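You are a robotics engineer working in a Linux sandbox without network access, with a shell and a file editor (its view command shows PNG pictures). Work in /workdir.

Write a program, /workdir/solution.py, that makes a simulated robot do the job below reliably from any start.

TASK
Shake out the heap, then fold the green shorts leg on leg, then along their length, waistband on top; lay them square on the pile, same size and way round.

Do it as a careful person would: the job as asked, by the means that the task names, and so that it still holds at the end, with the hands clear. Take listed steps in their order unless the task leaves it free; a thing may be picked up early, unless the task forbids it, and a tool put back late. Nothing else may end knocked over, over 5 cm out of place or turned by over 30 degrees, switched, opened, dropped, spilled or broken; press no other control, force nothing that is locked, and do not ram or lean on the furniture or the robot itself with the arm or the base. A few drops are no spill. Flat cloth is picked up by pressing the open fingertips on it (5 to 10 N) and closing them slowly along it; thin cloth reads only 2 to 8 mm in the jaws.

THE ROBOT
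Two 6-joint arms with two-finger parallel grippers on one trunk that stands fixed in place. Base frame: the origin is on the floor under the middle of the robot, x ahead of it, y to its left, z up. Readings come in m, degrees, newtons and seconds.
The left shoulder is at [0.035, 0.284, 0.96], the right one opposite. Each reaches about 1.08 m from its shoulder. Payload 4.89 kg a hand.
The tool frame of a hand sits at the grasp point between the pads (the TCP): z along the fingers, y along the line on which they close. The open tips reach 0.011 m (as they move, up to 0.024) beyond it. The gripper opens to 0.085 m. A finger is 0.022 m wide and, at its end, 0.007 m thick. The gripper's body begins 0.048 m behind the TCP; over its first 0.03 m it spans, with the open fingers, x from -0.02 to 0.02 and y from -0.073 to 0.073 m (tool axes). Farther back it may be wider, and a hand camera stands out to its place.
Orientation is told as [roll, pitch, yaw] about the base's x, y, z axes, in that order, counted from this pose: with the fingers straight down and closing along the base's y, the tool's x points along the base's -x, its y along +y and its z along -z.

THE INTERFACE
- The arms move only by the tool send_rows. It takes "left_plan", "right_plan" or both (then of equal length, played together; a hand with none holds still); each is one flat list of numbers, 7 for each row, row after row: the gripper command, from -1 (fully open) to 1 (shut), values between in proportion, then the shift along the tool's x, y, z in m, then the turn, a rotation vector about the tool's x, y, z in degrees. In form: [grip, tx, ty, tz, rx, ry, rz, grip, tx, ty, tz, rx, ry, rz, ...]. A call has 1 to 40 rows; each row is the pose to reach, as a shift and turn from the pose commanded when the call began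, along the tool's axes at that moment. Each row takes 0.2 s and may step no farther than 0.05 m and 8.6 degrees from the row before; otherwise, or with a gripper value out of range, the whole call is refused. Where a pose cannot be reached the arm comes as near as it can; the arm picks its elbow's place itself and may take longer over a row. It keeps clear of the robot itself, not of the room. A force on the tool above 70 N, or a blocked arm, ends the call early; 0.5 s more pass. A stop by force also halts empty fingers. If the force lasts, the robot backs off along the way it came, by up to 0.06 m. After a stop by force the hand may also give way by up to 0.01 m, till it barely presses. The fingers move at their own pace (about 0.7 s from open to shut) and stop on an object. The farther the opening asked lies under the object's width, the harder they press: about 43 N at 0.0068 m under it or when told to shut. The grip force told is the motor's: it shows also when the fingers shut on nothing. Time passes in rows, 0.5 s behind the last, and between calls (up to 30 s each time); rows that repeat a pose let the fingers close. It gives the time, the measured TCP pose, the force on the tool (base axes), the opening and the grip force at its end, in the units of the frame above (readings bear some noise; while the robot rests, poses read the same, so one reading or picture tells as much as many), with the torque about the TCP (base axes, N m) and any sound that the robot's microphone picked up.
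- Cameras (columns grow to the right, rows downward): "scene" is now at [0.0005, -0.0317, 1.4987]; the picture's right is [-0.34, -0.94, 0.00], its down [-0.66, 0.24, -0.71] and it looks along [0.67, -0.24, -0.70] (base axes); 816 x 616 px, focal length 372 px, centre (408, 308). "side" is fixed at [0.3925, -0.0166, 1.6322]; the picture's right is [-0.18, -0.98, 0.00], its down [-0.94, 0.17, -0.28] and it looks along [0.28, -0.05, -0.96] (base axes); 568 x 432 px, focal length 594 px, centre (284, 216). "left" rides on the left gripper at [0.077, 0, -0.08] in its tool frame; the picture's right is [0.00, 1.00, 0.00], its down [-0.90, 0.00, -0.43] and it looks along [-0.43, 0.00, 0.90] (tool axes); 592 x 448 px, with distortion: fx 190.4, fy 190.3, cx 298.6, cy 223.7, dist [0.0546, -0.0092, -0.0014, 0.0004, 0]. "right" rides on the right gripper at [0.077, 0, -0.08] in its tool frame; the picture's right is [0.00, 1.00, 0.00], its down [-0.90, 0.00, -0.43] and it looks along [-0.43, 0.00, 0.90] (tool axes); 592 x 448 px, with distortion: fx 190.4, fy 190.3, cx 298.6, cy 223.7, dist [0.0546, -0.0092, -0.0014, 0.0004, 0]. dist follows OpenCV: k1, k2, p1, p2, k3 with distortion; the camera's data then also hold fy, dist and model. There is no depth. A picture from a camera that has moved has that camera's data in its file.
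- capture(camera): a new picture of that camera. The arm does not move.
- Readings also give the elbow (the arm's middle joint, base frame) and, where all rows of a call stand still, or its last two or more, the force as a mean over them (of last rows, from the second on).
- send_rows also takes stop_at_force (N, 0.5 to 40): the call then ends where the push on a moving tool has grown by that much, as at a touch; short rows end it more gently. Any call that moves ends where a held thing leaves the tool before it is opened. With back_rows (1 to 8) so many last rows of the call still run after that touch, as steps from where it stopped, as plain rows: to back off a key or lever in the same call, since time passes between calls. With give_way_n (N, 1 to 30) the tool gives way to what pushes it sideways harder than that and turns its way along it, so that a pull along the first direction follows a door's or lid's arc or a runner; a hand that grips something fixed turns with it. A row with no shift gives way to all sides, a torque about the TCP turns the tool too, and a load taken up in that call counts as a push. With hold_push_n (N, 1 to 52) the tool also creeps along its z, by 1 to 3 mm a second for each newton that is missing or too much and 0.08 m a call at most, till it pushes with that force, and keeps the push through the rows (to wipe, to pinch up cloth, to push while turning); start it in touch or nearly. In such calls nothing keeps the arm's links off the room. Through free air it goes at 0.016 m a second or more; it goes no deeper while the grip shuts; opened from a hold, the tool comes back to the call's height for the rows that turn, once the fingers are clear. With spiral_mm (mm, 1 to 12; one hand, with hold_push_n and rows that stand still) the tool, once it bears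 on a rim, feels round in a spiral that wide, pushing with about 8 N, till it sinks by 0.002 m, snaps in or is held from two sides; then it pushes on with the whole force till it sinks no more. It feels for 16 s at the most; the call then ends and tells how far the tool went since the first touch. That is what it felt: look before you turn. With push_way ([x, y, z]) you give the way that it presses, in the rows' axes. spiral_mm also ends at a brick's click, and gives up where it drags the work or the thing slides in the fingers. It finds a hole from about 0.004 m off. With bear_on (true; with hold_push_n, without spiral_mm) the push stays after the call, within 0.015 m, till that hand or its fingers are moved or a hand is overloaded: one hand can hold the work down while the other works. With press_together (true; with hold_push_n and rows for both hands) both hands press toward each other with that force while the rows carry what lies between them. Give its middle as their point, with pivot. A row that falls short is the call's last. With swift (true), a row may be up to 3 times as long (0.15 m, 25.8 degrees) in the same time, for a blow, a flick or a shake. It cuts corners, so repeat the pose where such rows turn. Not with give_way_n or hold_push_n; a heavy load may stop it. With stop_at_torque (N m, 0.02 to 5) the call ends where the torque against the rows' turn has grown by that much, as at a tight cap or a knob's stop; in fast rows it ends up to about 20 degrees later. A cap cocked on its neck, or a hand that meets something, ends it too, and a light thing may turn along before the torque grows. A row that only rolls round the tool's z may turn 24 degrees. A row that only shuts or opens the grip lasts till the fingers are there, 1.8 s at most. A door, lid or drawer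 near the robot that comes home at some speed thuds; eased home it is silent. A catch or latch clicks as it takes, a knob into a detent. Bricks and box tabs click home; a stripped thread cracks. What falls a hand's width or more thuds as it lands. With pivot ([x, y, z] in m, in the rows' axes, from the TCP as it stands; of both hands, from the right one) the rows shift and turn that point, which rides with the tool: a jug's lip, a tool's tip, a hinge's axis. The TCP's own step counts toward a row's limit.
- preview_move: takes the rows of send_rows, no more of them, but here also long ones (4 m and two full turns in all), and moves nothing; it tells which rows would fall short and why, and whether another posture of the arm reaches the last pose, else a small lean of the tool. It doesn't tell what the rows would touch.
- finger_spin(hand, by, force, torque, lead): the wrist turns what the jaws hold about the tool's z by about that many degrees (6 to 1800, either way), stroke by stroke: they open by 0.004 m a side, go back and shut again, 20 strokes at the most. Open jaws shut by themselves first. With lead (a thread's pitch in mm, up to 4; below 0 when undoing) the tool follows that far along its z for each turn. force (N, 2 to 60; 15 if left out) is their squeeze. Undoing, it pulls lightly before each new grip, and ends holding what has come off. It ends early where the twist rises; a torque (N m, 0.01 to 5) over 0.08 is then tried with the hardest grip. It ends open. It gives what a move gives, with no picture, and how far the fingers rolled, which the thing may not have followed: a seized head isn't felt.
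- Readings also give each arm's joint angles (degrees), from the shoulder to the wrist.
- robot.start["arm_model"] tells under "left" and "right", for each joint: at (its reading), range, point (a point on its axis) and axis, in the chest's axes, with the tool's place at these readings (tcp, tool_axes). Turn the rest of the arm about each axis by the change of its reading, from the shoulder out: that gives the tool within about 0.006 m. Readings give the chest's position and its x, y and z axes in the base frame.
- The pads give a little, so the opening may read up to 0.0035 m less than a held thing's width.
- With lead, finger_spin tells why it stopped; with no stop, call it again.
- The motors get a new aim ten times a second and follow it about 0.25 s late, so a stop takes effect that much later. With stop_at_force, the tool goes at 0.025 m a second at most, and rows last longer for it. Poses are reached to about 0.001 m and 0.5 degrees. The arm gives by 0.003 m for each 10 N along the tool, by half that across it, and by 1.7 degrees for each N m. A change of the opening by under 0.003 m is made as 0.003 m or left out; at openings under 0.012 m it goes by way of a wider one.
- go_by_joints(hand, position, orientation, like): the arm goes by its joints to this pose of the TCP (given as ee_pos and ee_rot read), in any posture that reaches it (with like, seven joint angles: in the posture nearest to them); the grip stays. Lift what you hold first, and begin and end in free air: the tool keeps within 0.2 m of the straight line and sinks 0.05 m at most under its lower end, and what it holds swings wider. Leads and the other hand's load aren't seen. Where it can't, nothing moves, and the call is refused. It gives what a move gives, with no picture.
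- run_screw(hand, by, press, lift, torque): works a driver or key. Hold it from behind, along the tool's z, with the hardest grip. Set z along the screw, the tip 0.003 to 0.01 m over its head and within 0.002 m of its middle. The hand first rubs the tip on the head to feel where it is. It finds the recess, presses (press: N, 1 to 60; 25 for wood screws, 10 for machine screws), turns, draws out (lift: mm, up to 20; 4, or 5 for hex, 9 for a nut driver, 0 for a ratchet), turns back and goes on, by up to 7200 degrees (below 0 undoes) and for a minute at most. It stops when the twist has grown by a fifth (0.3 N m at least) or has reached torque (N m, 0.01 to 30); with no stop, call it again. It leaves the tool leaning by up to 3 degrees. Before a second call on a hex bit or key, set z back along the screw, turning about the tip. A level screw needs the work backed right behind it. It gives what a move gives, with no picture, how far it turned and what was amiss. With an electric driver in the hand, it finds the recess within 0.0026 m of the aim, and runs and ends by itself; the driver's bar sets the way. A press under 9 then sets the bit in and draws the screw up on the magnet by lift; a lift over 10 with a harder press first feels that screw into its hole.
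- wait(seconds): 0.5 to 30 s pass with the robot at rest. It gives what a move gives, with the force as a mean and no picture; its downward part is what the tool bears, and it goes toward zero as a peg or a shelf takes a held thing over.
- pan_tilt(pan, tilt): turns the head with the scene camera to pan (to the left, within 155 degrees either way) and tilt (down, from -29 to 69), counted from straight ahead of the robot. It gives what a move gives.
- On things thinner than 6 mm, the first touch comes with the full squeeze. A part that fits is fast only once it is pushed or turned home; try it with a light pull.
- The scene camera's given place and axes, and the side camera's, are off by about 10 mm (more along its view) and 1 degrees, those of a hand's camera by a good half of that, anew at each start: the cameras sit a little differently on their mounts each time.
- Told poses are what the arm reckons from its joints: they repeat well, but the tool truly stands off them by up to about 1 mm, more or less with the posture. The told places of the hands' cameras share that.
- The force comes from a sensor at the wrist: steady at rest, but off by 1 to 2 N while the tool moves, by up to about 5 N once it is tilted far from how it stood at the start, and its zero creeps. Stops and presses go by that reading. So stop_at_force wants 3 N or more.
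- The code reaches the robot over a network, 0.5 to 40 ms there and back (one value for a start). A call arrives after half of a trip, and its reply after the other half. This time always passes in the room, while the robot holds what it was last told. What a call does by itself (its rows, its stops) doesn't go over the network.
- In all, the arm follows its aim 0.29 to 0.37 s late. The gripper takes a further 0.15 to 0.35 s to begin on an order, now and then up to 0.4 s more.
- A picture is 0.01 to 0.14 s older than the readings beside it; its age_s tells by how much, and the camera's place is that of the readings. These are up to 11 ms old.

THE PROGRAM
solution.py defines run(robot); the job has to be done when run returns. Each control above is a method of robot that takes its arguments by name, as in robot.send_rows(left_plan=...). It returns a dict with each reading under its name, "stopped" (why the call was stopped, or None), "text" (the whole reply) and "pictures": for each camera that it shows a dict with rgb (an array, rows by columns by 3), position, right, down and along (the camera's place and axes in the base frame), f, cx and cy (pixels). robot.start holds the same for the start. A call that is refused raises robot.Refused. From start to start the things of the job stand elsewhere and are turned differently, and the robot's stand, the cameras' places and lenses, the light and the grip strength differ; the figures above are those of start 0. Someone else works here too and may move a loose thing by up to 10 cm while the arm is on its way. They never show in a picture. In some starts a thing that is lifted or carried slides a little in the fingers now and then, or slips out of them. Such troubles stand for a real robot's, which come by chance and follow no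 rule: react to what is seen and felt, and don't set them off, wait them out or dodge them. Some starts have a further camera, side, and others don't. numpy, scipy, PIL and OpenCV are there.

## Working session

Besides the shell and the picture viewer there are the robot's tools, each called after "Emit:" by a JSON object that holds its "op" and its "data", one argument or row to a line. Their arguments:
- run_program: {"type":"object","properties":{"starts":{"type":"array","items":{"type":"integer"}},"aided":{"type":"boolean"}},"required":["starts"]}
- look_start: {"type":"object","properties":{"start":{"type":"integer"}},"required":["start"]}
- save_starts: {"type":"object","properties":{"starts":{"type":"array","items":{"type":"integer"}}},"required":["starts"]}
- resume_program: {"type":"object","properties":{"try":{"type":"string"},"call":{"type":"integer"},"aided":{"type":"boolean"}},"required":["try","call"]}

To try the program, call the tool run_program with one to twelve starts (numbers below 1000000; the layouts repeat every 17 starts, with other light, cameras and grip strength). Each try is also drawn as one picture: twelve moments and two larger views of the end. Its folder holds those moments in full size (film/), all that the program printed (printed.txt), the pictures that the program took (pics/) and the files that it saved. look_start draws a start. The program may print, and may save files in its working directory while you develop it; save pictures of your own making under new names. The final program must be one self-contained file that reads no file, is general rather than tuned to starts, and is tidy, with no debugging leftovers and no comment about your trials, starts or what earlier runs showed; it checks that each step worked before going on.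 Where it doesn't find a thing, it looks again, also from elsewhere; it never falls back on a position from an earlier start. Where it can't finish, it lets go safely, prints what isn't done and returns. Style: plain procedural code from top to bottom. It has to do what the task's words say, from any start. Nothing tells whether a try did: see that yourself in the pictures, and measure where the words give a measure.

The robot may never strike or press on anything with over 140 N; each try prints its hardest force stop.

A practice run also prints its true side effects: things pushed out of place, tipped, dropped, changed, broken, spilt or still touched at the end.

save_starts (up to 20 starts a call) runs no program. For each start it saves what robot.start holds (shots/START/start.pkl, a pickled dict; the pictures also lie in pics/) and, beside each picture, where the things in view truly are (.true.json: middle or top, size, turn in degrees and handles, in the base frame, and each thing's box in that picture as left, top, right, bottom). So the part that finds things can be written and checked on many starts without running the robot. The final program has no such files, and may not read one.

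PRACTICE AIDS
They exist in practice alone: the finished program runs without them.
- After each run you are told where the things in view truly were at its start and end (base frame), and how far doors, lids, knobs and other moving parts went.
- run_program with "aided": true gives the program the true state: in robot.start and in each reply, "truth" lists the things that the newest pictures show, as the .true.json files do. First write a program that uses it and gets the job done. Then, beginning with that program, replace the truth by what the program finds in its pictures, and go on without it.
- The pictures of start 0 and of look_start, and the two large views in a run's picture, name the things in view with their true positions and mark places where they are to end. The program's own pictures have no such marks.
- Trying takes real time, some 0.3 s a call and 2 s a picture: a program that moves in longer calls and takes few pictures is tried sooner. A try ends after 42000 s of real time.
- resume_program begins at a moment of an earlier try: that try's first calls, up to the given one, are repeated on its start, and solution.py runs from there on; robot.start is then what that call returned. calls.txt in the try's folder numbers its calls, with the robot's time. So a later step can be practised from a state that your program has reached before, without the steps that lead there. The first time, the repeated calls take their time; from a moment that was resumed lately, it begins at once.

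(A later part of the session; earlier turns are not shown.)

```bash
cd /workdir && cat src/b_survey.py
```

```text
# ---------------------------------------------------------------- the table, the pile and the heap

def cloth_level(pictures):
    """The height at which the green things of different pictures fall on each other."""
    xy = grid([0.7, 0.15], 0.8, 0.01)
    levels = np.arange(0.5, 1.0, 0.01)
    scores = []
    for z in levels:
        green = [sample(p, "green", xy, z) * sample(p, "free", xy, z) for p in pictures]
        free = [sample(p, "free", xy, z) for p in pictures]
        pairs = [(i, k) for i in range(len(pictures)) for k in range(i)]
        both = sum((green[i] * green[k]).sum() for i, k in pairs)
        either = sum((np.maximum(green[i], green[k]) * free[i] * free[k]).sum() for i, k in pairs)
        scores.append(both / (either + 50))
    return levels[np.argmax(scores)]


def find_things(pictures, z):
    """The frame of the pile and the middle of the heap; None for what is not seen."""
    things = [ring for p in pictures for ring in outlines(p, [0.7, 0.15], z, 0.9, 0.004) if 0.02 < area(ring) < 0.2]
    fits = [match(ring, PACK, range(0, 360, 45)) for ring in things]
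    if not fits or min(error for _, error in fits) > 0.012:
        return None, None
    pile = min(fits, key=lambda fit: fit[1])[0]
    middle = to_base(pile, PACK.mean(0))
    others = np.array([ring.mean(0) for ring in things if np.linalg.norm(ring.mean(0) - middle) > 0.22])
    if not len(others):
        return pile, None
    votes = np.linalg.norm(others[:, None] - others, axis=2) < 0.12
    return pile, others[votes[np.argmax(votes.sum(1))]].mean(0)


def pile_distance(xy, pile=None):
    """How far places lie outside the pile and the board under it."""
    beyond = np.abs(to_frame(S["pile"] if pile is None else pile, xy) - MIDDLE) - BOARD
    return np.linalg.norm(np.maximum(beyond, 0), axis=-1) + np.minimum(beyond.max(-1), 0)


def find_edges(pictures, heap):
    """The table's edges, as (outward normal, offset): the first long sharp lines around the heap and the pile."""
    step, bins = 0.005, 150
    middle = (2 * heap + to_base(S["pile"], PACK.mean(0))) / 3
    xy = grid(middle, bins * step, step)
    maps = []
    for p in pictures:
        bare = (sample(p, "free", xy, S["table"]) > 0.99) & (sample(p, "green", xy, S["table"]) < 0.01)
        bare = cv2.erode((bare & (pile_distance(xy) > 0)).astype(np.uint8), np.ones((9, 9), np.uint8)) > 0
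        fine, coarse, tint = (np.stack(np.gradient(cv2.GaussianBlur(sample(p, layer, xy, S["table"]), (0, 0), blur)), -1)[bare]
                              for layer, blur in (("light", 0.7), ("light", 3.5), ("warmth", 1.0)))
        fine *= (np.linalg.norm(fine, axis=-1) > 1.7 * np.linalg.norm(coarse, axis=-1))[:, None]
        maps.append(((fine / 0.025, tint / 0.06), xy[bare] - middle))

    def lines(angle):
        """By picture and distance: along what share of a line the brightness or the colour jumps."""
        shares = []
        for slopes, place in maps:
            across = place @ way(angle)
            near = (np.abs(place @ way(angle + 90)) < 0.35) & (across > 0) & (across < bins * step)
            index = (across[near] / step).astype(int)
            count = np.bincount(index, minlength=bins)
            jumps = [np.clip(slope[near] @ way(angle), -1, 1) for slope in slopes]
            total = np.max([np.abs(np.bincount(index, jump, minlength=bins)) for jump in jumps], 0)
            shares.append(np.where(count > 40, total / np.maximum(count, 70), np.nan))
        return np.array(shares)

    angles = np.arange(0, 90, 1.0)
    angle = angles[np.argmax([sum(np.nansum(lines(a + k) ** 2) for k in (0, 90, 180, 270)) for a in angles])]
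    edges = []
    for outward in angle + np.arange(0, 360, 90):
        shares = lines(outward)
        spread = cv2.dilate(np.nan_to_num(shares), np.ones((1, 7)))
        votes = (spread.max(0) + spread.sum(0) / np.maximum(np.isfinite(shares).sum(0), 2)) / 2
        offsets = middle @ way(outward) + (np.arange(bins) + 0.5) * step
        inside = max(heap @ way(outward) + 0.12, (to_base(S["pile"], PACK) @ way(outward)).max())
        strong = np.nonzero((votes > 0.57) & (offsets > inside))[0]
        if len(strong):
            edges.append((way(outward), offsets[strong[0]] + 3 * step))
    return edges


def edge_distance(xy):
    """How far places lie inside the table's edges."""
    return np.min([offset - xy @ normal for normal, offset in S["edges"]] + [np.ones(xy.shape[:-1])], 0)


def wall_distance(xy):
    """How far places lie before the table's far edge, where a wall may stand."""
    return np.min([offset - xy @ normal for normal, offset in S["edges"] if normal[0] > 0.5 and offset > 0.6]
                  + [np.ones(xy.shape[:-1])], 0)


def free_distance(xy):
    return np.minimum(edge_distance(xy), pile_distance(xy))


def best_place(spots, hands, angles, liked, later=None):
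    """The frame that best keeps spots (u, v, margin) on free table and points (hand, u, v, reach) within reach.

    Its axis also keeps clear of a later place of the pile. Returns it with a measure of how badly it does so.
    """
    x, y, angle = (a.ravel() for a in np.meshgrid(np.arange(0.3, 1.1, 0.01), np.arange(-0.6, 0.7, 0.01), angles))
    origin, along, left = np.c_[x, y], way(angle).T, way(angle + 90).T
    spots = np.vstack([spots, np.mean(spots, 0) + [0, 0, 0.07]])
    lacks = [margin - free_distance(origin + u * along + v * left) for u, v, margin in spots]
    if later is not None:
        lacks += [2 * (0.01 - pile_distance(origin + u * along, later)) for u in np.linspace(-LENGTH, 0, 5)]
    for h, u, v, reach in hands:
        place = origin + u * along + v * left
        distance = np.linalg.norm(place - BASE[h], axis=1)
        lacks += [2 * (distance - reach), 0.38 - distance, 2 * (0.1 - wall_distance(place))]
    cost = np.exp(np.array(lacks) / 0.025).sum(0) + 0.5 * ((angle - liked) / 30) ** 2
    return np.r_[origin[cost.argmin()], angle[cost.argmin()]], cost.min()


def touch_table(xy, level):
    """Feels the height of the table at a bare spot."""
    h = nearer_hand(xy)
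    S["table"] = level
    go({h: reachable(h, xy, 0.07, 0), OTHER[h]: parked(OTHER[h])}, opening={h: OPEN})
    if not go(shifted([h], [0, 0, -0.17]), stop_at_force=4):
        raise Trouble("no table is felt")
    go({h: pose_of(h)}, {h: pose_of(h)}, {h: pose_of(h)}, hold_push_n=4)
    pose = pose_of(h)
    S["table"] = pose[2] + axes(pose)[2, 2] * tip_length(OPEN) + 0.001
    log("touched %.4f" % S["table"])  #dev
    go({h: moved(h, pose, [0, 0, 0.2])})


def nearer_hand(xy):
    return min(HANDS, key=lambda h: np.linalg.norm(xy - BASE[h]))


def look(xy, distance, yaw=0.0, h=None):
    """A picture from above; the other hand steps aside unless it holds cloth."""
    h = h or nearer_hand(xy)
    poses = []
    for lean in range(0, 50, 5):
        pose = np.r_[0, 0, 0, wrap(yaw, bearing(h, xy), 180), lean * way(bearing(h, xy))]
        pose[:3] = np.r_[xy, S["table"]] - axes(pose) @ [0.077 - 0.1 * distance, 0, distance - 0.08]
        poses.append(pose)
    pose = max(poses, key=lambda pose: min(posture(h, pose)[0], 0))
    go(with_other({h: pose}), opening={h: OPEN})
    return take(h)


def look_at_pile(yaw=None):
    """Finds the pile anew from above, and returns that picture."""
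    for distance in (0.45, 0.6):
        middle = to_base(S["pile"], MIDDLE)
        picture = look(middle, distance, S["pile"][2] if yaw is None else yaw, "left")
        rings = outlines(picture, middle, S["table"] + PILE_HEIGHT)
        fits = [match(ring, PACK, S["pile"][2] + np.array([-25, 0, 25])) for ring in rings
                if np.linalg.norm(ring.mean(0) - middle) < 0.2]
        if fits: log("pile %s %.4f" % (fits[0][0].round(3), fits[0][1]))  #dev
        if fits and min(error for _, error in fits) < 0.015:
            S["pile"] = min(fits, key=lambda fit: fit[1])[0]
            break
    return picture


def true_left_camera():
    """Sees the pile from two sides, which tells how the left hand's camera sits on its mount."""
    terms, middles = [], []
    for turn in (75, -75):
        look_at_pile(bearing("left", to_base(S["pile"], MIDDLE)) + turn)
        R = axes(pose_of("left"))
        terms.append(np.c_[np.eye(2), np.outer(R[:2, 2] / R[2, 2], R[2, :2]) - R[:2, :2]])
        middles.append(to_base(S["pile"], MIDDLE))
    middle, shift = np.linalg.solve(np.vstack(terms), np.concatenate(middles)).reshape(2, 2)
    log("camera shift %s" % shift.round(4))  #dev
    if np.linalg.norm(shift) < 0.025:
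        S["camera shift"] = shift
        S["pile"][:2] += middle - middles[1]


def survey():
    """Finds the table, the pile and the heap."""
    for x, y, z, pan in ((0.6, 0.07, 1.25, 0), (0.65, 0.3, 1.3, 25), (0.65, -0.2, 1.3, -25)):
        go({h: np.r_[x, y + 0.28 * SIDE[h], z, 0, -5, 0] for h in HANDS}, opening={h: OPEN for h in HANDS})
        S["reading"] = S["robot"].pan_tilt(pan=pan, tilt=40)
        pictures = [take(camera) for camera in ("left", "right", "scene")]
        level = cloth_level(pictures)
        S["pile"], heap = find_things(pictures, level)
        if heap is not None:
            break
    else:
        raise Trouble("the heap and the pile are not both seen")
    S["table"], S["work"], S["shorts"] = level - 0.02, heap, heap
    xy = grid(heap, 0.5, 0.02).reshape(-1, 2)
    S["edges"] = find_edges(pictures, heap)
    room = np.minimum(free_distance(xy), np.linalg.norm(xy - heap, axis=1) - 0.15)
    reach = np.min([np.linalg.norm(xy - BASE[h], axis=1) for h in HANDS], 0)
    touch_table(xy[np.argmax(np.minimum(room, 0.09) - np.maximum(np.abs(reach - 0.68) - 0.2, 0) - 0.01 * reach)], level)
    true_left_camera()
    S["edges"] = find_edges(pictures, heap)
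    log("survey level %.2f pile %s edges %s work %s" % (level, S["pile"].round(3), [(round(heading(n)), round(float(o), 2)) for n, o in S["edges"]], S["work"]))  #dev


# ---------------------------------------------------------------- the pile

def push_pile(shift):
    """Pushes the board at one edge with shut fingers, on a line through its middle, and notes how far it went."""
    pile = S["pile"]
    push = to_frame(pile, pile[:2] + shift)
    axis = np.argmax(np.abs(push))
    push[1 - axis] = np.clip(push[1 - axis], -0.45 * abs(push[axis]), 0.45 * abs(push[axis]))
    shift, facing = to_base(pile, push) - pile[:2], pile[2] + heading(np.eye(2)[axis] * push)
    touch = to_base(pile, MIDDLE - push * (BOARD[axis] + 0.002) / abs(push[axis]))
    spots = touch - 0.03 * unit(shift), touch + shift
    nearer = nearer_hand(touch + shift / 2 + [0, 0.1])
    for h in (nearer, OTHER[nearer]):
        start, end = (on_tips(h, xy, 0.003, facing, 0, 4 * way(facing), way(facing + 90), 45) for xy in spots)
        if np.abs(np.array([tips(start)[:2], tips(end)[:2]]) - spots).max() < 0.012:
            break
    else:
        raise Trouble("the edge of the pile is out of reach")
    go(with_other({h: moved(h, start, [0, 0, 0.14])}), opening={h: 0})
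    go({h: start + [0, 0, 0.075, 0, 0, 0]})
    if go({h: start}, stop_at_force=10) and pose_of(h)[2] > start[2] + 0.005:
        raise Trouble("something lies beside the pile")
    go({h: end}, step=0.02)
    log("pushed %s" % shift.round(3))  #dev
    back = end - np.r_[0.03 * way(facing), 0, 0, 0, 0]
    go({h: back}, {h: moved(h, back, [0, 0, 0.15])})
    S["pile"] = pile + np.r_[shift, 0]
    look_at_pile()
    S["offset"] = S["offset"] + to_base(S["pile"], MIDDLE) - to_base(pile, MIDDLE)


def slide_pile(offset, within):
    """Slides the pile till it stands by this offset from its own place."""
    look_at_pile()
    for _ in range(4):
        if np.linalg.norm(offset - S["offset"]) < within:
            return
        push_pile(offset - S["offset"])
    raise Trouble("the pile does not slide")


def laying(pile, span):
    """The stations that lay the shorts on the pile from their second fold, the waistband far away."""
    frame = np.r_[to_base(pile, [0, -0.045 - span / 2]), pile[2]]
    return [pair(frame, u, span, PILE_HEIGHT + height, mirrored(-90), lean) for u, height, lean in
            ((0.28, 0.29, 0), (0.285, 0.245, 10), (0.165, 0.14, 20), (0.065, 0.05, 30), (0.03, 0.012, 30))]


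def stacking_shift(ring):
    """The least shift of the pile after which both hands reach over all of it, clear of an outline."""
    places = []
    for u in np.arange(-7, 14) * 0.02:
        for v in np.arange(-28, 1) * 0.02:
            pile = np.r_[to_base(S["pile"], [u, v]), S["pile"][2]]
            overhang = -edge_distance(to_base(pile, MIDDLE + BOARD * [[-1, -1], [-1, 1], [1, -1], [1, 1]])).min()
            gap = pile_distance(ring, pile).min()
            reach = np.linalg.norm(to_base(pile, [0.285, -0.265]) - BASE["right"])
            pull = np.linalg.norm(to_base(pile, MIDDLE + [BOARD[0] - u, 0]) - BASE["left"]) if u < 0 else 0.0
            if reach < 1.06 and overhang < 0.09:
                lacks = 3 * max(reach - 1.02, 0) + 10 * max(0.015 - gap, 0) + 5 * max(pull - 0.88, 0)
                back = to_frame(S["pile"], pile[:2] + S["offset"])
                places.append((np.abs([[u, v], back]).mean(0) @ [1.5, 1] + 0.3 * bool(u or v) + lacks, pile))
    for cost, pile in sorted(places, key=lambda place: place[0]):
        stations = laying(pile, 0.22)
        stations.append({h: pose + np.r_[-0.04 * way(pile[2]), 0.025, 0, 0, 0] for h, pose in stations[-1].items()})
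        shift = pile[:2] - S["pile"][:2]
        if (min(map(arm_gap, stations)) > (0.025 if shift.any() else 0.008)
                and all(pose[4:] @ way(pile[2]) > 5 for pose in stations[-1].values())):
            log("stacking cost %.2f %s" % (cost, to_frame(S["pile"], pile[:2]).round(2)))  #dev
            return shift
    raise Trouble("the pile is out of reach")


def bring_pile_near(ring):
    look_at_pile()
    for _ in range(5):
        shift = stacking_shift(ring)
        if not shift.any():
            return
        push_pile(shift)
    raise Trouble("the pile does not come within reach")


def flat_place(later=None):
    """The frame in which the shorts are to lie flat, and how far the pile has to go aside for them."""
    spots = [(u, side * v, margin) for u, v, margin in ((0, 0.2, 0.02), (-RISE, 0.28, -0.01), (-0.44, 0.28, -0.03)) for side in (1, -1)]
    spots.append((-0.44, 0.28, 0.01))
    hands = [("left", 0, 0.17, 0.99), ("right", 0, -0.17, 1.03), ("left", 0, -0.19, 1.06), ("left", -0.37, 0.17, 1.0),
             ("right", -0.44, 0.27, 1.04), ("right", -0.46, -0.28, 1.0)]
    home, places = S["pile"], []
    for distance in (0, 0.05, 0.1, 0.15, 0.2):
        offset = distance * way(home[2] + 90)
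        S["pile"] = home + np.r_[offset, 0]
        frame, cost = best_place(spots, hands, np.arange(-30, 26, 5), 7, later)
        if not distance or np.linalg.norm(to_base(S["pile"], [MIDDLE[0], 0.06]) - BASE["left"]) < 0.98:
            places.append((cost + (distance > 0) + 4 * distance, frame, offset))
    S["pile"] = home
    log("places %s" % [(round(float(c), 1), f.round(2).tolist()) for c, f, _ in places])  #dev
    return min(places, key=lambda place: place[0])[1:]


def make_room():
    """Plans the work place so that the pile can later come within reach beside the once folded shorts."""
    fold = to_base(flat_place()[0], np.linspace([0, 0], [-LENGTH, 0], 10))
    S["flat"], S["aside"] = flat_place(S["pile"] + np.r_[stacking_shift(fold), 0])
    S["work"] = to_base(S["flat"], [-0.2, 0])
    S["reading"] = S["robot"].pan_tilt(pan=float(heading(S["work"])), tilt=36)
```

```bash
cd /workdir && sed -n 1,330p src/c_fold.py
```

```text
# ---------------------------------------------------------------- handling cloth

def pinch_pose(h, xy, closing, yaw_near, opening, lean=(0, 0), height=0.002):
    """Both open fingertips on the cloth at xy, to close along the given angle."""
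    wanted = wrap(closing - 90, yaw_near, 180)
    for yaw in np.linspace(wanted, wrap(bearing(h, xy), wanted, 180), 5):
        pose = on_tips(h, xy, height, yaw, opening, lean, way(yaw), 42)
        if np.linalg.norm(tips(pose, opening)[:2] - xy) < 0.012:
            return pose
    raise Trouble("the cloth is out of the %s hand's reach" % h)


def pinch(poses, opening, force=7, hover=0.1, least=0.0008):
    """Presses the open fingertips on the cloth and closes them slowly; wider again where they catch too little."""
    go(with_other({h: moved(h, pose, [0, 0, hover]) for h, pose in poses.items()}), opening={h: opening for h in poses})
    empty = list(poses)
    for gap in (opening, opening + 0.012, min(opening + 0.024, OPEN)):
        go({h: poses[h] + [0, 0, 0.015, 0, 0, 0] for h in empty}, {h: poses[h] for h in empty}, opening={h: gap for h in empty})
        log("at")  #dev
        play({h: [(pose_of(h), row) for row in (gap, gap, gap, gap / 2, 0)] for h in empty}, hold_push_n=force)
        log("pinched")  #dev
        empty = [h for h in poses if width(h) < (least if gap == opening else 0.0008)]
        if not empty:
            S["holding"] |= set(poses)
            return
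        go(shifted(empty, [0, 0, 0.02]), opening={h: gap for h in empty})
    release({h: [0, 0, 0.02] for h in poses})
    raise Trouble("the fingers catch no cloth")


def release(back, opening=0.035, apart=0.0):
    """Opens and draws the hands out of the cloth, by hand along the given shift, then upward."""
    set_jaws(list(back), opening)
    out = {h: moved(h, pose_of(h), shift) for h, shift in back.items()}
    go(out, {h: moved(h, pose, [0, apart * SIDE[h], 0.12]) for h, pose in out.items()})
    log("released")  #dev


def smooth_out(outward):
    """Undoes a pinch: the inner fingertips stay on the cloth while the outer ones stroke its corners flat."""
    paths = {}
    for h, angle in outward.items():
        now = pose_of(h)
        paths[h] = [(on_tips(h, tips(now)[:2] + gap / 2 * way(angle), 0.002, now[3], gap, now[4:]), gap)
                    for gap in (0.004, 0.014, 0.024, 0.034, 0.044)]
    S["holding"] -= set(outward)
    play(paths)
    log("smoothed")  #dev


def shake(hands, depth, times):
    low, high = shifted(hands, [0, 0, -depth]), shifted(hands, [0, 0, 0])
    play({h: [(pose[h], 0) for pose in (low, low, high, high) * times] for h in hands}, swift=True)
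    log("shaken")  #dev


def between_hands():
    return tips(pose_of("left")) - tips(pose_of("right"))


def stretch(longest):
    """Parts the hands till the cloth between them is just taut; returns that distance."""
    line = between_hands()

    def pull():
        return np.subtract(S["reading"]["right_force"], S["reading"]["left_force"]) @ unit(line) / 2

    slack, more = min(pull(), 2.0), longest - np.linalg.norm(line)
    if more > 0.004:
        go({h: moved(h, pose_of(h), SIDE[h] * more / 2 * unit(line)) for h in HANDS}, stop_at_force=3.5)
    log("stretched %.3f %.1f" % (np.linalg.norm(between_hands()), pull() - slack))  #dev
    return np.linalg.norm(between_hands()) - 0.0012 * max(pull() - slack, 0)


def pair(frame, u, span, height, yaws, lean=0):
    """Both hands side by side across a frame, as near to u as they reach; they point inward when they are close."""
    inward = np.clip((0.29 - span) / 0.007, 0, 22)
    for back in np.arange(0, 0.3, 0.02) * np.sign(to_base(frame, [u, 0])[0] - 0.6):
        spots = {h: to_base(frame, [u - back, SIDE[h] * span / 2]) for h in HANDS}
        poses = {h: on_tips(h, spots[h], height, np.clip(frame[2] + yaws[h], *bearing(h, spots[h]) + np.array([-135, 135])), 0,
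                            lean * way(frame[2]) + inward * way(frame[2] - 90 * SIDE[h])) for h in HANDS}
        if all(np.linalg.norm(tips(poses[h])[:2] - spots[h]) < 0.002 for h in HANDS):
            break
    return poses


def mirrored(yaw):
    return {h: yaw * SIDE[h] for h in HANDS}


def held_frame():
    """The frame between the two hands, with the left one on its left, and their distance."""
    line = between_hands()[:2]
    return np.r_[tips(pose_of("left"))[:2] - line / 2, wrap(heading(line) - 90)], np.linalg.norm(line)


def carry(frame, u, height, yaws):
    """The stations that take the cloth in both hands up to a place, without changing their distance."""
    start, span = held_frame()
    end = np.r_[to_base(frame, [u, 0]), frame[2]]
    low = {h: tips(pose_of(h))[2] - S["table"] for h in HANDS}
    turns = {h: pose_of(h)[3] - start[2] for h in HANDS}
    stations = []
    for share in (0.25, 0.5, 0.75, 1):
        turned = {h: turns[h] + share * (yaws[h] - turns[h]) for h in HANDS}
        poses = {h: pair(start + share * (end - start), 0, span, low[h] + share ** 0.7 * (height - low[h]), turned)[h] for h in HANDS}
        stations.append(poses)
    return stations


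def let_go():
    """Clears the hands; what they still hold is laid out where the work place has the most room."""
    if len(S["holding"]) == 2:
        set_jaws(["right"], 0.05)
    idle = [h for h in HANDS if h not in S["holding"]]
    set_jaws(idle, 0.05)
    go({h: reachable(h, pose_of(h)[:2] + [0, 0.05 * SIDE[h]], max(pose_of(h)[2] - S["table"], 0.2), pose_of(h)[3]) for h in idle},
       {h: parked(h) for h in idle})
    for h in list(S["holding"]):
        frame, now = S["flat"], pose_of(h)
        v = max(np.arange(-0.15, 0.11, 0.05), key=lambda v: free_distance(to_base(frame, [[-0.1, v], [-0.25, v]])).min())
        go({h: reachable(h, now[:2], max(now[2] - S["table"], 0.5), now[3])},
           *[{h: reachable(h, to_base(frame, [u, v]), height, frame[2])} for u, height in ((-0.1, 0.65), (-0.28, 0.08))])
        release({h: [0, 0, 0.05]}, OPEN)
        S["shorts"] = to_base(frame, [-0.18, v])


def take_off_pile():
    S["stacked"] = False
    spot = to_base(S["pile"], [0.07, -0.12])
    pinch({"left": pinch_pose("left", spot, S["pile"][2], S["pile"][2] - 90, 0.06, height=PILE_HEIGHT + 0.015)}, 0.06)
    let_go()


# ---------------------------------------------------------------- shaking out

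def shorts_in(picture, xy, half=0.55, step=0.0025):
    """The outline of the shorts in a picture, or None."""
    rings = [ring for ring in outlines(without_pile(picture), xy, S["table"] + 0.006, half, step)
             if edge_distance(ring.mean(0)) > -0.03]
    return rings[0] if rings else None


def see_shorts(distance, yaw=0.0, h=None):
    """The outline of the shorts on the table."""
    for xy in (S["shorts"], S["work"], S["work"] + [-0.15, -0.15], S["work"] + [0.1, 0.3]):
        for _ in range(2):
            ring = shorts_in(look(xy, distance, yaw, h), xy)
            if ring is None or area(ring) < 0.015:
                break
            S["shorts"] = (ring.max(0) + ring.min(0)) / 2
            if np.linalg.norm(S["shorts"] - xy) < 0.09:
                return ring
            xy = S["shorts"]
        else:
            return ring
    raise Trouble("the shorts are not seen")


def see_part(xy, distance, yaw, h):
    """A close picture of the shorts around a place, and their outline in it."""
    for spot, height in ((xy, distance), (S["work"], 0.55)):
        picture = look(spot, height, yaw, h)
        ring = shorts_in(picture, spot, 0.4, 0.002)
        if ring is not None:
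            return picture, ring
    raise Trouble("the spread shorts are not seen")


def take_tip(ring, score, h=None, ahead=None, yaw=None):
    """Pinches the tip of an outline that has the best score among those that lie free and within reach."""
    reach = np.min([np.linalg.norm(ring - BASE[hand], axis=1) for hand in ([h] if h else HANDS)], 0)
    score = score - 3 * np.maximum(0.01 - free_distance(ring), 0) - 3 * np.maximum(reach - (1.0 if h else 0.9), 0)
    index = np.argmax(score - 3 * np.maximum(0.08 - wall_distance(ring), 0))
    tip = ring[index]
    inward = way(heading(ring[(index + 14) % len(ring)] - ring[index - 14]) + 90)
    h = h or nearer_hand(tip)
    across = heading(inward) if ahead is None else ahead + np.clip(wrap(heading(inward) - ahead), -35, 35)
    S["tips"].append(tip)
    pinch({h: pinch_pose(h, tip + 0.028 * inward, across + 90, bearing(h, tip) if yaw is None else yaw, 0.05, height=0.003)}, 0.05)
    return h


def hanging(frame, top):
    """Where the head sees cloth hang in the upright plane across a frame: how far to the left, and how far under the top."""
    picture = without_pile(take("scene"))
    side, drop = np.meshgrid(np.arange(-0.35, 0.35, 0.005), np.arange(0, 0.8, 0.005))
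    plane = np.concatenate([to_base(frame, side[..., None] * [0, 1]), top - drop[..., None]], -1)
    pixels = project(picture, plane).astype(np.float32)
    mask = (cv2.remap(picture["green"], pixels[..., 0], pixels[..., 1], cv2.INTER_LINEAR) > 0.5).astype(np.uint8)
    count, labels = cv2.connectedComponents(cv2.morphologyEx(mask, cv2.MORPH_CLOSE, np.ones((7, 3), np.uint8)))
    sizes = np.bincount(labels[drop < 0.4], minlength=count + 1)[1:]
    if sizes.max() < 60:
        raise Trouble("no cloth is seen hanging from the hands")
    cloth = labels == 1 + np.argmax(sizes)
    return side[cloth], drop[cloth]


def take_lowest_point(h, twist):
    """Shakes the shorts from one hand, trails their lowest point on the table and takes it with the other."""
    other, away = OTHER[h], 90 * SIDE[h]
    frame = best_place([(-0.08, 0, 0.03), (0.05, 0.1, 0.03), (0.05, -0.1, 0.03), (0.35, 0, 0)],
                       [(other, 0, 0, 0.9), (h, -0.03, 0, 0.88), (h, 0.4, 0, 0.9)], away + np.arange(-30, 31, 15), away)[0]
    yaw, top = twist * SIDE[h], to_base(frame, [-0.03, 0])
    go({h: reachable(h, (pose_of(h)[:2] + top) / 2, 0.35, (pose_of(h)[3] + yaw) / 2), other: parked(other)},
       {h: reachable(h, top, 0.78, yaw)}, opening={other: OPEN})
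    shake([h], 0.1, 2)
    hand = pose_of(h)
    length = np.clip(hanging(np.r_[hand[:2], heading(hand)], hand[2])[1].max(), 0.3, 0.72)
    log("hang %.3f" % length)  #dev
    yaw_other, u = (frame[2], 0.07) if twist < 0 else (frame[2] + 180 * SIDE[other], 0.0)
    go({h: reachable(h, top, length + 0.02, yaw)},
       {h: reachable(h, to_base(frame, [0.4, 0]), max(length - 0.25, 0.1), yaw, -20 * way(frame[2])),
        other: reachable(other, to_base(frame, [u, 0]), 0.27, yaw_other)})
    for _ in range(3):
        ring = shorts_in(take(other), to_base(frame, [0.1, 0]), 0.35)
        height = pose_of(h)[2] - S["table"]
        if ring is not None and (height < 0.13 or to_frame(frame, ring)[:, 0].min() < to_frame(frame, pose_of(h)[:2])[0] - 0.2):
            return take_tip(ring, -to_frame(frame, ring)[:, 0], other, frame[2], yaw_other)
        further = {h: moved(h, pose_of(h), np.r_[0.07 * way(frame[2]), -min(0.12, height - 0.08)])}
        if ring is None:
            further = {hand: moved(hand, pose_of(hand), shift) for hand, shift in
                       ((h, [0, 0, -min(0.08, height - 0.08)]), (other, np.r_[0.08 * way(frame[2]), 0.03]))}
        go(further)
    raise Trouble("the trailing end is not seen")


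def spread(yaws):
    """Shakes the shorts between the hands and lays them down, their lowest part far away; returns how far left that hung."""
    frame = S["flat"]
    go(*carry(frame, -0.25, 0.6, yaws))
    span = stretch(0.57)
    shake(HANDS, 0.08, 1)
    side, drop = hanging(held_frame()[0], tips(pose_of("left"))[2])
    depth = np.clip(drop.max(), 0.25, 0.6)
    back = min(depth, 0.45, 0.42 + edge_distance(to_base(frame, [-0.45, 0])))
    height = 0.1 + (depth - back) / 0.75
    log("depth %.2f low %.3f back %.2f height %.2f" % (depth, np.average(side, weights=drop + 0.01), back, height))  #dev
    go(pair(frame, 0, span, depth + 0.02, yaws, 20), pair(frame, -0.09, span, depth - 0.08, yaws, 20),
       pair(frame, -back, span - 0.02, height, yaws, 15), pair(frame, 0.04 - back, span - 0.02, 0.09, yaws, 15))
    log("spread")  #dev
    take("scene")  #dev
    return np.average(side, weights=drop + 0.01)


def find_waist(picture, ring):
    """The waistband's edge from its left corner to its right one, or None.

    It is straight, has its seam as a thin dark line beside it and the body of the shorts behind it.
    """
    ahead, behind = np.roll(ring, -6, 0) - ring, ring - np.roll(ring, 6, 0)
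    bend = wrap(heading(ahead.T) - heading(behind.T))
    inward = way(heading((ahead + behind).T) + 90).T
    depths = BAND + np.arange(-0.014, 0.0341, 0.002)
    light = sample(picture, "light", ring[:, None] + inward[:, None] * depths[:, None], S["table"] + 0.005)
    light = sum(np.roll(light, k, 0) for k in range(-2, 3)) / 5
    dip = (np.minimum(light[:, :-6], light[:, 6:]) - light[:, 3:-3]).max(1)
    seam = np.clip((dip - 0.005) / 0.012, 0, 1)
    corners = np.nonzero((bend > 35) & (bend >= np.max([np.roll(bend, k) for k in range(-5, 6)], 0)))[0]
    best, waist = 0.83, None
    for first in corners:
        for last in corners:
            index = np.arange(first, last + 1 + len(ring) * (last < first))[::-1] % len(ring)
            edge = ring[index]
            chord, frame = np.linalg.norm(edge[0] - edge[-1]), waist_frame(edge)
            if not 0.31 < chord < 0.42 or len(index) > chord / 0.004 * 1.2 or abs(wrap(frame[2] - S["flat"][2])) > 60:
                continue
            crook = np.abs(to_frame(frame, edge)[:, 0]).max()
            body = to_base(frame, np.stack(np.meshgrid(-np.arange(0.03, 0.12, 0.01), np.linspace(-0.45, 0.45, 20) * chord), -1))
            filled = sample(picture, "green", body, S["table"] + 0.005).mean()
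            score = seam[index[6:-6]].mean() - 2 * abs(chord - 0.375) - 25 * max(crook - 0.042, 0) - 3 * (1 - filled)
            log("edge %.2f seam %.2f chord %.3f crook %.3f filled %.2f" % (score, seam[index[6:-6]].mean(), chord, crook, filled))  #dev
            if score > best:
                best, waist = score, edge
    dev_waist(waist, best)  #dev
    return waist


def waist_frame(edge):
    """The frame between the corners of the waistband; u runs away from the legs."""
    return np.r_[(edge[0] + edge[-1]) / 2, heading(edge[0] - edge[-1]) - 90]


def corner(ring, angle):
    """The index of the point of an outline that lies farthest along an angle."""
    return np.argmax(ring @ way(angle))


def open_up():
    """Shakes out the heap and changes the hold from corner to corner until the waistband lies open; returns its frame.

    Held by both hems, the shorts lay their waistband down. Held otherwise, they lay down a hem, which is taken next.
    """
    ring = see_shorts(0.6)
    log("see heap")  #dev
    tried = sum(np.linalg.norm(ring - tip, axis=1) < 0.04 for tip in S["tips"])
    h = take_tip(ring, np.linalg.norm(ring - ring.mean(0), axis=1) - 0.2 * tried)
    h = take_lowest_point(h, -50)
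    set_jaws([OTHER[h]], OPEN)
    h = take_lowest_point(h, 70)
    frame, yaws, doubt = S["flat"], mirrored(70), 0.0
    for rounds_left in range(5, -1, -1):
        low = spread(yaws)
        h = "left" if low > doubt * SIDE[h] else "right"
        release({h: np.r_[0.03 * way(frame[2] + 90 * SIDE[h]), 0.04]}, OPEN)
        picture, ring = see_part(to_base(frame, [-0.13, low]), 0.36, frame[2], h)
        log("see spread")  #dev
        edge = find_waist(picture, ring)
        if edge is not None:
            release({OTHER[h]: [0, 0, 0.04]}, OPEN)
            return waist_frame(edge)
        if rounds_left:
            take_tip(ring, to_frame(frame, ring)[:, 0], h, frame[2] + 180, frame[2])
            yaws, doubt = {h: 0, OTHER[h]: np.clip(wrap(yaws[OTHER[h]] + 180, 10 * SIDE[h]), -135, 135)}, 0.02
    raise Trouble("the waistband does not show")


def waist_corners(ring, angle):
    return {h: ring[corner(ring, angle + 45 * SIDE[h])] for h in HANDS}


def lay_flat(corners):
    """Takes the waistband by both corners, shakes the shorts and lays them out, the legs toward the robot."""
    frame, yaws = S["flat"], mirrored(-45)
    angle = heading(corners["left"] - corners["right"]) - 90
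    inward = {h: angle - 130 * SIDE[h] for h in HANDS}
    pinch({h: pinch_pose(h, corners[h] + 0.03 * way(inward[h]), inward[h], angle + yaws[h], 0.044) for h in HANDS}, 0.044,
          least=0.0026)
```

```bash
cd /workdir && sed -n 330,580p src/c_fold.py; cat src/z_dev.py; cat ed.py mk.sh
```

```text
          least=0.0026)
    yaws = mirrored(-40)
    go(*carry(frame, -0.4, 0.6, yaws))
    span = stretch(2 * WAIST - 0.018)
    shake(HANDS, 0.12, 2)
    take("scene")  #dev
    go(*[pair(frame, u, span, height, yaws, lean) for u, height, lean in
         ((-0.52, 0.46, 0), (-0.26, 0.23, -10), (-0.07, 0.06, -10), (-0.025, 0.02, 0), (-0.025, 0.004, 0))])
    smooth_out({h: frame[2] + 50 * SIDE[h] for h in HANDS})
    release({h: [0, 0, 0.03] for h in HANDS}, 0.044)


def crossings(points, axis, value):
    """Where an outline crosses the line on which one coordinate has this value: the other one, sorted."""
    side = points[:, axis] > value
    found = np.sort(points[side != np.roll(side, 1), 1 - axis])
    if not len(found):
        raise Trouble("the shorts do not lie as expected")
    return found


def see_flat():
    """The outline of the spread shorts, the frame of their waistband and, by side, the inner and outer edge of the leg."""
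    S["shorts"] = to_base(S["flat"], [-LENGTH / 2, 0])
    ring = see_shorts(0.56, S["flat"][2], "left")
    frame = waist_frame(list(waist_corners(ring, S["flat"][2]).values()))
    edges = crossings(to_frame(frame, ring), 0, -0.39)
    inner = {h: edges[SIDE[h] * edges > SIDE[h] * edges.mean()] for h in HANDS}
    legs = {h: np.sort(SIDE[h] * inner[h])[[0, -1]] if len(inner[h]) > 1 else np.r_[0, SIDE[h] * inner[h]] for h in HANDS}
    log("see flat %.3f %s" % (area(ring), [leg.round(3).tolist() for leg in legs.values()]))  #dev
    return ring, frame, legs


def stroke_outward(h, frame, strokes, height):
    """Strokes outward, just clear of the smooth cloth, which turns back an edge that lies folded on it.

    A stroke is (u, first v, last v, opening of the fingers).
    """
    outward = frame[2] + 90 * SIDE[h]
    for u, start, end, opening in strokes:
        line = to_base(frame, [[u, SIDE[h] * v] for v in np.arange(start, end, 0.01)])
        line = line[pile_distance(line) > min(0.03, pile_distance(line[0]) - 0.001)]
        poses = [on_tips(h, xy, z, outward - 180 * SIDE[h], opening, 15 * way(outward), way(outward) if opening else None)
                 for xy, z in ((line[0], 0.06), (line[0], height), (line[len(line) // 2], height), (line[-1], height), (line[-1], 0.06))]
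        go(with_other({h: poses[0]}), opening={h: opening})
        go(*[{h: pose} for pose in poses[1:]], step=0.03)
        take("scene"), log("stroked " + h)  #dev


def shake_out():
    """Leaves the shorts spread flat, and returns their outline."""
    frame = open_up()
    corners = waist_corners(see_part(to_base(frame, [-0.05, 0]), 0.42, frame[2], "left")[1], frame[2])
    dev_corners(corners)  #dev
    if not 0.29 < np.linalg.norm(corners["left"] - corners["right"]) < 0.43:
        raise Trouble("the corners of the waistband are not seen")
    lay_flat(corners)
    ring, frame, legs = see_flat()
    narrow = [h for h in HANDS if np.ptp(legs[h]) < 0.24]
    for h in narrow:
        stroke_outward(h, frame, [(-0.41, legs[h][0] + 0.08, legs[h][0] + 0.27, 0), (-0.26, 0.12, 0.31, 0)], 0.006)
    if narrow:
        ring, frame, legs = see_flat()
    demand(area(ring) > 0.203 and min(map(np.ptp, legs.values())) > 0.22, "the shorts do not lie flat")
    return ring


# ---------------------------------------------------------------- folding

def turning_over(poses, ends, yaws, leans):
    """The stations of an arc from the pinching poses to the given places, turns and leans."""
    stations = []
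    for share, rise in ((0.1, 0.25), (0.3, 0.65), (0.5, 0.85), (0.7, 0.65), (0.9, 0.25), (1, 0)):
        station = {}
        for h, pose in poses.items():
            line = ends[h] - tips(pose)[:2]
            station[h] = on_tips(h, ends[h] - (1 - share) * line, 0.018 + rise * np.linalg.norm(line) / 2, pose[3] + share * (yaws[h] - pose[3]),
                                 0.026 * share, pose[4:] + share ** 2 * (leans[h] - pose[4:]), most=50)
        stations.append(station)
    return stations


def fold_leg_on_leg(ring):
    """Turns the left half over onto the right one, by its corners at the waistband and at the hem.

    The pinched edge arrives doubled back; the opened fingers stroke it outward.
    """
    angle, opening = S["flat"][2], 0.042
    waist = waist_corners(ring, angle)
    dev_corners(waist)  #dev
    hem = corner(ring, angle + 135)
    while edge_distance(ring[hem]) < 0.005 and np.linalg.norm(ring[hem] - waist["left"]) > 0.36:
        hem -= 1
    length = np.linalg.norm(ring[hem] - waist["left"])
    other_hem = waist["right"] + length * unit(ring[corner(ring, angle - 135)] - waist["right"])
    starts = {"left": to_base(np.r_[waist["left"], angle], [-0.018, -0.022]), "right": to_base(np.r_[ring[hem], angle], [0.03, -0.016])}
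    short = S["variant"]["short"]
    ends = {"left": to_base(np.r_[waist["right"], angle], [-0.026, short]), "right": to_base(np.r_[other_hem, angle], [0.03, short])}
    yaws = {"left": angle - 40, "right": angle + 90}
    end_yaws = {"left": angle + 40, "right": angle + 90}
    out = {"left": way(angle - 50), "right": way(angle - 90)}
    end_leans = {h: 15 * out[h] for h in HANDS}
    plans = []
    for leans in ((10, 15), (20, 20), (20, 30), (25, 37)):
        poses = {h: pinch_pose(h, starts[h], yaws[h] - 90, yaws[h], opening, lean * way(yaws[h])) for h, lean in zip(HANDS, leans)}
        stations = turning_over(poses, ends, end_yaws, end_leans)
        plans.append((min(0.035, *map(arm_gap, [poses] + stations)), poses, stations))
    _, poses, stations = max(plans, key=lambda plan: plan[0])
    log("fold plan %s" % [round(float(plan[0]), 3) for plan in plans])  #dev
    pinch(poses, opening, hover=0.05)
    go(*stations, step=0.04)
    take("scene"), log("folded")  #dev
    release({h: np.r_[0.015 * out[h], 0.03] for h in HANDS}, 0.03)
    frame = waist_frame(list(waist.values()))
    look(to_base(frame, [-LENGTH / 2, -0.13]), 0.53, angle, "left"), log("see raw")  #dev
    rake = S["variant"]["opening"]
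    lines = {"hem": (-0.385 if rake else -0.415, 0.11, 0.34, rake), "waist": (-0.045, 0.04, 0.25, 0), "hip": (-0.2 if rake else -0.23, 0.05, 0.32, rake)}
    lines = [lines[k] for k in S["variant"]["order"]]
    if S["variant"]["hold"]:
        iron(frame, lines, S["variant"]["height"])
    else:
        stroke_outward("right", frame, lines, S["variant"]["height"])


def iron(frame, lines, height):
    outward = frame[2] - 90
    for u, start, end, opening in lines:
        hold = on_tips("left", to_base(frame, [max(u, -0.25) + (0.02 if u > -0.1 else 0), -0.015]) if u > -0.3 else to_base(frame, [u, -0.06]),
                       0.002, frame[2] - 90, 0.0, 25 * way(outward))
        line = to_base(frame, [[u, -max(start, 0.065)], [u, -end]])
        path = [on_tips("right", xy, z, frame[2] + 90, opening, -lean * way(outward), way(outward) if opening else None)
                for xy, z, lean in ((line[0], 0.06, 25), (line[0], height, 25), (line[1], height, 10), (line[1], 0.06, 10))]
        above = hold + [0, 0, 0.06, 0, 0, 0]
        go({"left": above, "right": path[0]}, {"left": hold, "right": path[1]}, opening={"left": 0, "right": opening})
        log("holding")  #dev
        go({"right": path[2]}, {"left": above, "right": path[3]}, step=0.03)
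        take("scene")  #dev
    log("ironed")  #dev


def see_half():
    """The frame of the once folded shorts, at the waistband's end of their fold, and their outline in it."""
    frame = S["flat"]
    S["shorts"] = to_base(frame, [-LENGTH / 2, -0.13])
    ring = see_shorts(0.53, frame[2], "left")
    take("scene")  #dev
    uv = to_frame(frame, ring)
    top = uv[:, 0].max()
    far, near = (crossings(uv, 0, top - u)[-1] for u in (0.07, 0.25))
    frame = np.r_[to_base(frame, [top - 0.07, far]), frame[2] + heading([0.18, far - near])]
    uv = to_frame(frame, ring)
    frame[:2] = to_base(frame, [np.mean([crossings(uv, 1, v)[-1] for v in (-0.04, -0.09, -0.14)]), 0])
    uv = to_frame(frame, ring)
    widths = np.array([np.ptp(crossings(uv, 0, u)) for u in (-0.04, -RISE, -0.38)])
    log("see half %s %s %s %.3f" % (widths.round(3), uv.min(0).round(3), uv.max(0).round(3), area(ring)))  #dev
    if np.abs(widths - [WAIST, HIP, HIP]).max() > 0.06:
        raise Trouble("the legs do not lie on each other")
    return frame, uv


def fold_onto_pile(frame, uv, flat):
    """Lifts the shorts across their crotch, so that waist and legs hang together, and lays them on the pile.

    The right hand keeps inside the outline that the shorts had when flat, so that it takes the lower half too.
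    """
    edge, fold = crossings(uv, 0, 0.02 - RISE)[[0, -1]]
    lower_edge = crossings(to_frame(frame, flat), 0, 0.02 - RISE)[0]
    sides = np.array([np.clip(lower_edge + 0.018, edge + 0.025, edge + 0.05), fold - 0.03])
    log("sides %s edge %.3f lower %.3f" % (sides.round(3), edge, lower_edge))  #dev
    span, yaws = np.ptp(sides), mirrored(-90)
    line = np.r_[to_base(frame, [-RISE, sides.mean()]), frame[2]]
    poses = pair(line, 0, span, 0.02, yaws)
    pinch({h: pinch_pose(h, tips(poses[h])[:2], line[2], poses[h][3], 0.072, poses[h][4:], 0.004) for h in HANDS}, 0.072, 10)
    go(pair(line, 0, span, 0.34, yaws), step=0.035)
    span = stretch(span + 0.012)
    take("scene"), log("pack up")  #dev
    stations = laying(S["pile"], span)
    go(stations[0], step=0.035)
    S["stacked"] = True
    go(*stations[1:], step=0.03)
    take("scene"), log("on pile")  #dev
    release({h: np.r_[-0.04 * way(S["pile"][2]), 0.025] for h in HANDS}, 0.045, 0.1)


def check_stack():
    """Sees that the shorts do not stick out over the pile."""
    middle = to_base(S["pile"], MIDDLE)
    rings = outlines(look(middle, 0.45, S["pile"][2], "left"), middle, S["table"] + PILE_HEIGHT + 0.005)
    if not rings:
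        raise Trouble("the pile is not seen")
    uv = to_frame(S["pile"], min(rings, key=lambda ring: np.linalg.norm(ring.mean(0) - middle)))
    take("scene"), log("see stacked %s %s" % (uv.min(0).round(3), uv.max(0).round(3)))  #dev
    demand((np.abs(uv - MIDDLE) - SIZE / 2).max() < 0.022, "the shorts stick out over the pile")


# ---------------------------------------------------------------- the job

def fold_and_stack():
    slide_pile(S["aside"], 0.03)
    flat = shake_out()
    fold_leg_on_leg(flat)
    bring_pile_near(to_base(*see_half()))
    fold_onto_pile(*see_half(), flat)
    check_stack()


def keep_trying():
    """Does the job; after a step that did not work, it starts over from the heap."""
    for attempt in range(10):
        try:
            if attempt:
                let_go()
            if S["stacked"]:
                take_off_pile()
            fold_and_stack()
            return
        except Trouble as trouble:
            log("trouble %s" % trouble)  #dev
            if S["reading"]["time"] > S["abort"]: raise  #dev
            if S["reading"]["time"] > PATIENCE:
                raise
    raise Trouble("too many attempts failed")


def tidy_up():
    """Leaves the hands empty and the pile in its own place."""
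    if S["holding"] or min(pose_of(h)[2] for h in HANDS) < S["table"] + 0.15:
        let_go()
    if S["offset"].any():
        slide_pile(np.zeros(2), 0.025)
    log("end offset %s" % S["offset"].round(3))  #dev


def run(robot):
    S.update({"robot": robot, "reading": robot.start, "holding": set(), "wood": {}, "tips": [], "table": 0.0, "stacked": False,
              "opening": {h: OPEN for h in HANDS}, "camera shift": np.zeros(2), "offset": np.zeros(2)})
    dev_begin()  #dev
    try:
        survey()
        make_room()
        keep_trying()
    except Trouble as trouble:
        print("Not done:", trouble)
    except Cap: return print("cap")  #dev
    try:
        tidy_up()
    except Trouble as trouble:
        set_jaws(HANDS, OPEN)
        print("Not tidied up:", trouble)


#dev-begin
LAYOUTS = [(0.713, -0.07), (0.767, 0.003), (0.792, -0.047), (0.692, -0.054), (0.499, -0.086), (0.671, -0.013), (0.702, 0.03), (0.694, 0.039), (0.709, -0.038), (0.68, -0.016), (0.449, -0.303), (0.51, -0.073), (0.569, -0.062), (0.573, 0.204), (0.802, 0.126), (0.523, 0.044), (0.781, 0.09)]
VA = dict(name="A", short=0.065, order=("hem", "waist", "hip"), hold=False, height=0.008, opening=0.0)
VB = dict(name="B", short=0.075, order=("hip", "hem", "waist"), hold=False, height=0.008, opening=0.075)
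VC = dict(name="C", short=0.062, order=("hip", "hem", "waist"), hold=True, height=0.006, opening=0.06)
VARIANTS = {0: VA, 4: VB, 8: VC, 2: VB, 5: VC, 7: VA, 10: VC, 11: VA, 12: VB, 14: VA, 15: VB, 16: VC, 1: VA, 3: VB, 6: VC, 9: VA, 13: VB}


class Cap(Exception): pass


def truth(name="hiking"):
    for t in S["reading"].get("truth") or []:
        if name in t["name"]:
            S["truth", name] = t
            break
    return S.get(("truth", name))


def dev_begin():
    S["t0"], S["n"], S["log"], S["variant"] = time.time(), 0, open("log.txt", "w"), VB
    S["abort"], S["cap"] = 215, 330
    if truth():
        k = int(np.argmin(np.linalg.norm(np.array(LAYOUTS) - truth()["centre"][:2], axis=1)))
        S["variant"] = VARIANTS[k]
        log("layout %d variant %s" % (k, S["variant"]["name"]))


def log(tag):
    r = S["reading"]
    S["tag"] = re.sub(r"\W+", "", tag.split()[0])
    print("[%s] real %.0f t %.1f" % (tag, time.time() - S["t0"], r["time"]), *["| %s %s f %s w %.4f" % (h[0], pose_of(h).round(3).tolist(), r[h + "_force"], width(h)) for h in HANDS], file=S["log"], flush=True)
    if r["time"] > S.get("cap", 275) and tag.startswith(("spread", "shaken")): raise Cap()
    t = truth()
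    if t:
        print("    H", t["own_corners"][:2], "W", t["own_corners"][2:], "neck", t["neck"], "open", t["lies_open"], "top", t["top_z"], "corners", t["corners"], file=S["log"], flush=True)


def keep(picture, camera):
    S["n"] += 1
    with open("snap_%02d_%s_%s.pkl" % (S["n"], camera, S.get("tag")), "wb") as f:
        pickle.dump({**picture, "truth": truth(), "S": {k: S.get(k) for k in ("table", "pile", "edges", "wood", "flat", "shorts", "work", "offset", "camera shift")}, "reading": {k: v for k, v in S["reading"].items() if k not in ("pictures", "truth")}}, f)
    print("    snap", S["n"], camera, file=S["log"], flush=True)


def dev_waist(edge, best):
    t = truth()
    if edge is None:
        log("no waist")
    elif t:
        W = np.array(t["own_corners"])[2:, :2]
        log("waist %.2f error %s" % (best, np.linalg.norm(edge[[0, -1], None] - W, axis=2).min(1).round(3)))


def dev_corners(corners):
    t = truth()
    if t:
        W = np.array(t["own_corners"])[2:, :2]
        log("corners %s" % [(c - W[np.argmin(np.linalg.norm(W - c, axis=1))]).round(3).tolist() for c in corners.values()])
#dev-end
A,B,C,Z='src/a_core.py','src/b_survey.py','src/c_fold.py','src/z_dev.py'
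def sub(path, old, new, count=1):
    s=open(path).read()
    assert s.count(old)>=1,(path,old)
    open(path,'w').write(s.replace(old,new,count))
def cut(path, a, b, new):
    s=open(path).read();i=s.index(a);k=s.index(b,i) if b else len(s)
    open(path,'w').write(s[:i]+new+s[k:])
python mock3.py "$@" 2>&1 | cut -c1-200 | sed 's/stacking cost//' | awk '/^    /{printf "%s |", $0; next}{print; }' | sed 's/  */ /g; s/bring_pile_near//g'
```

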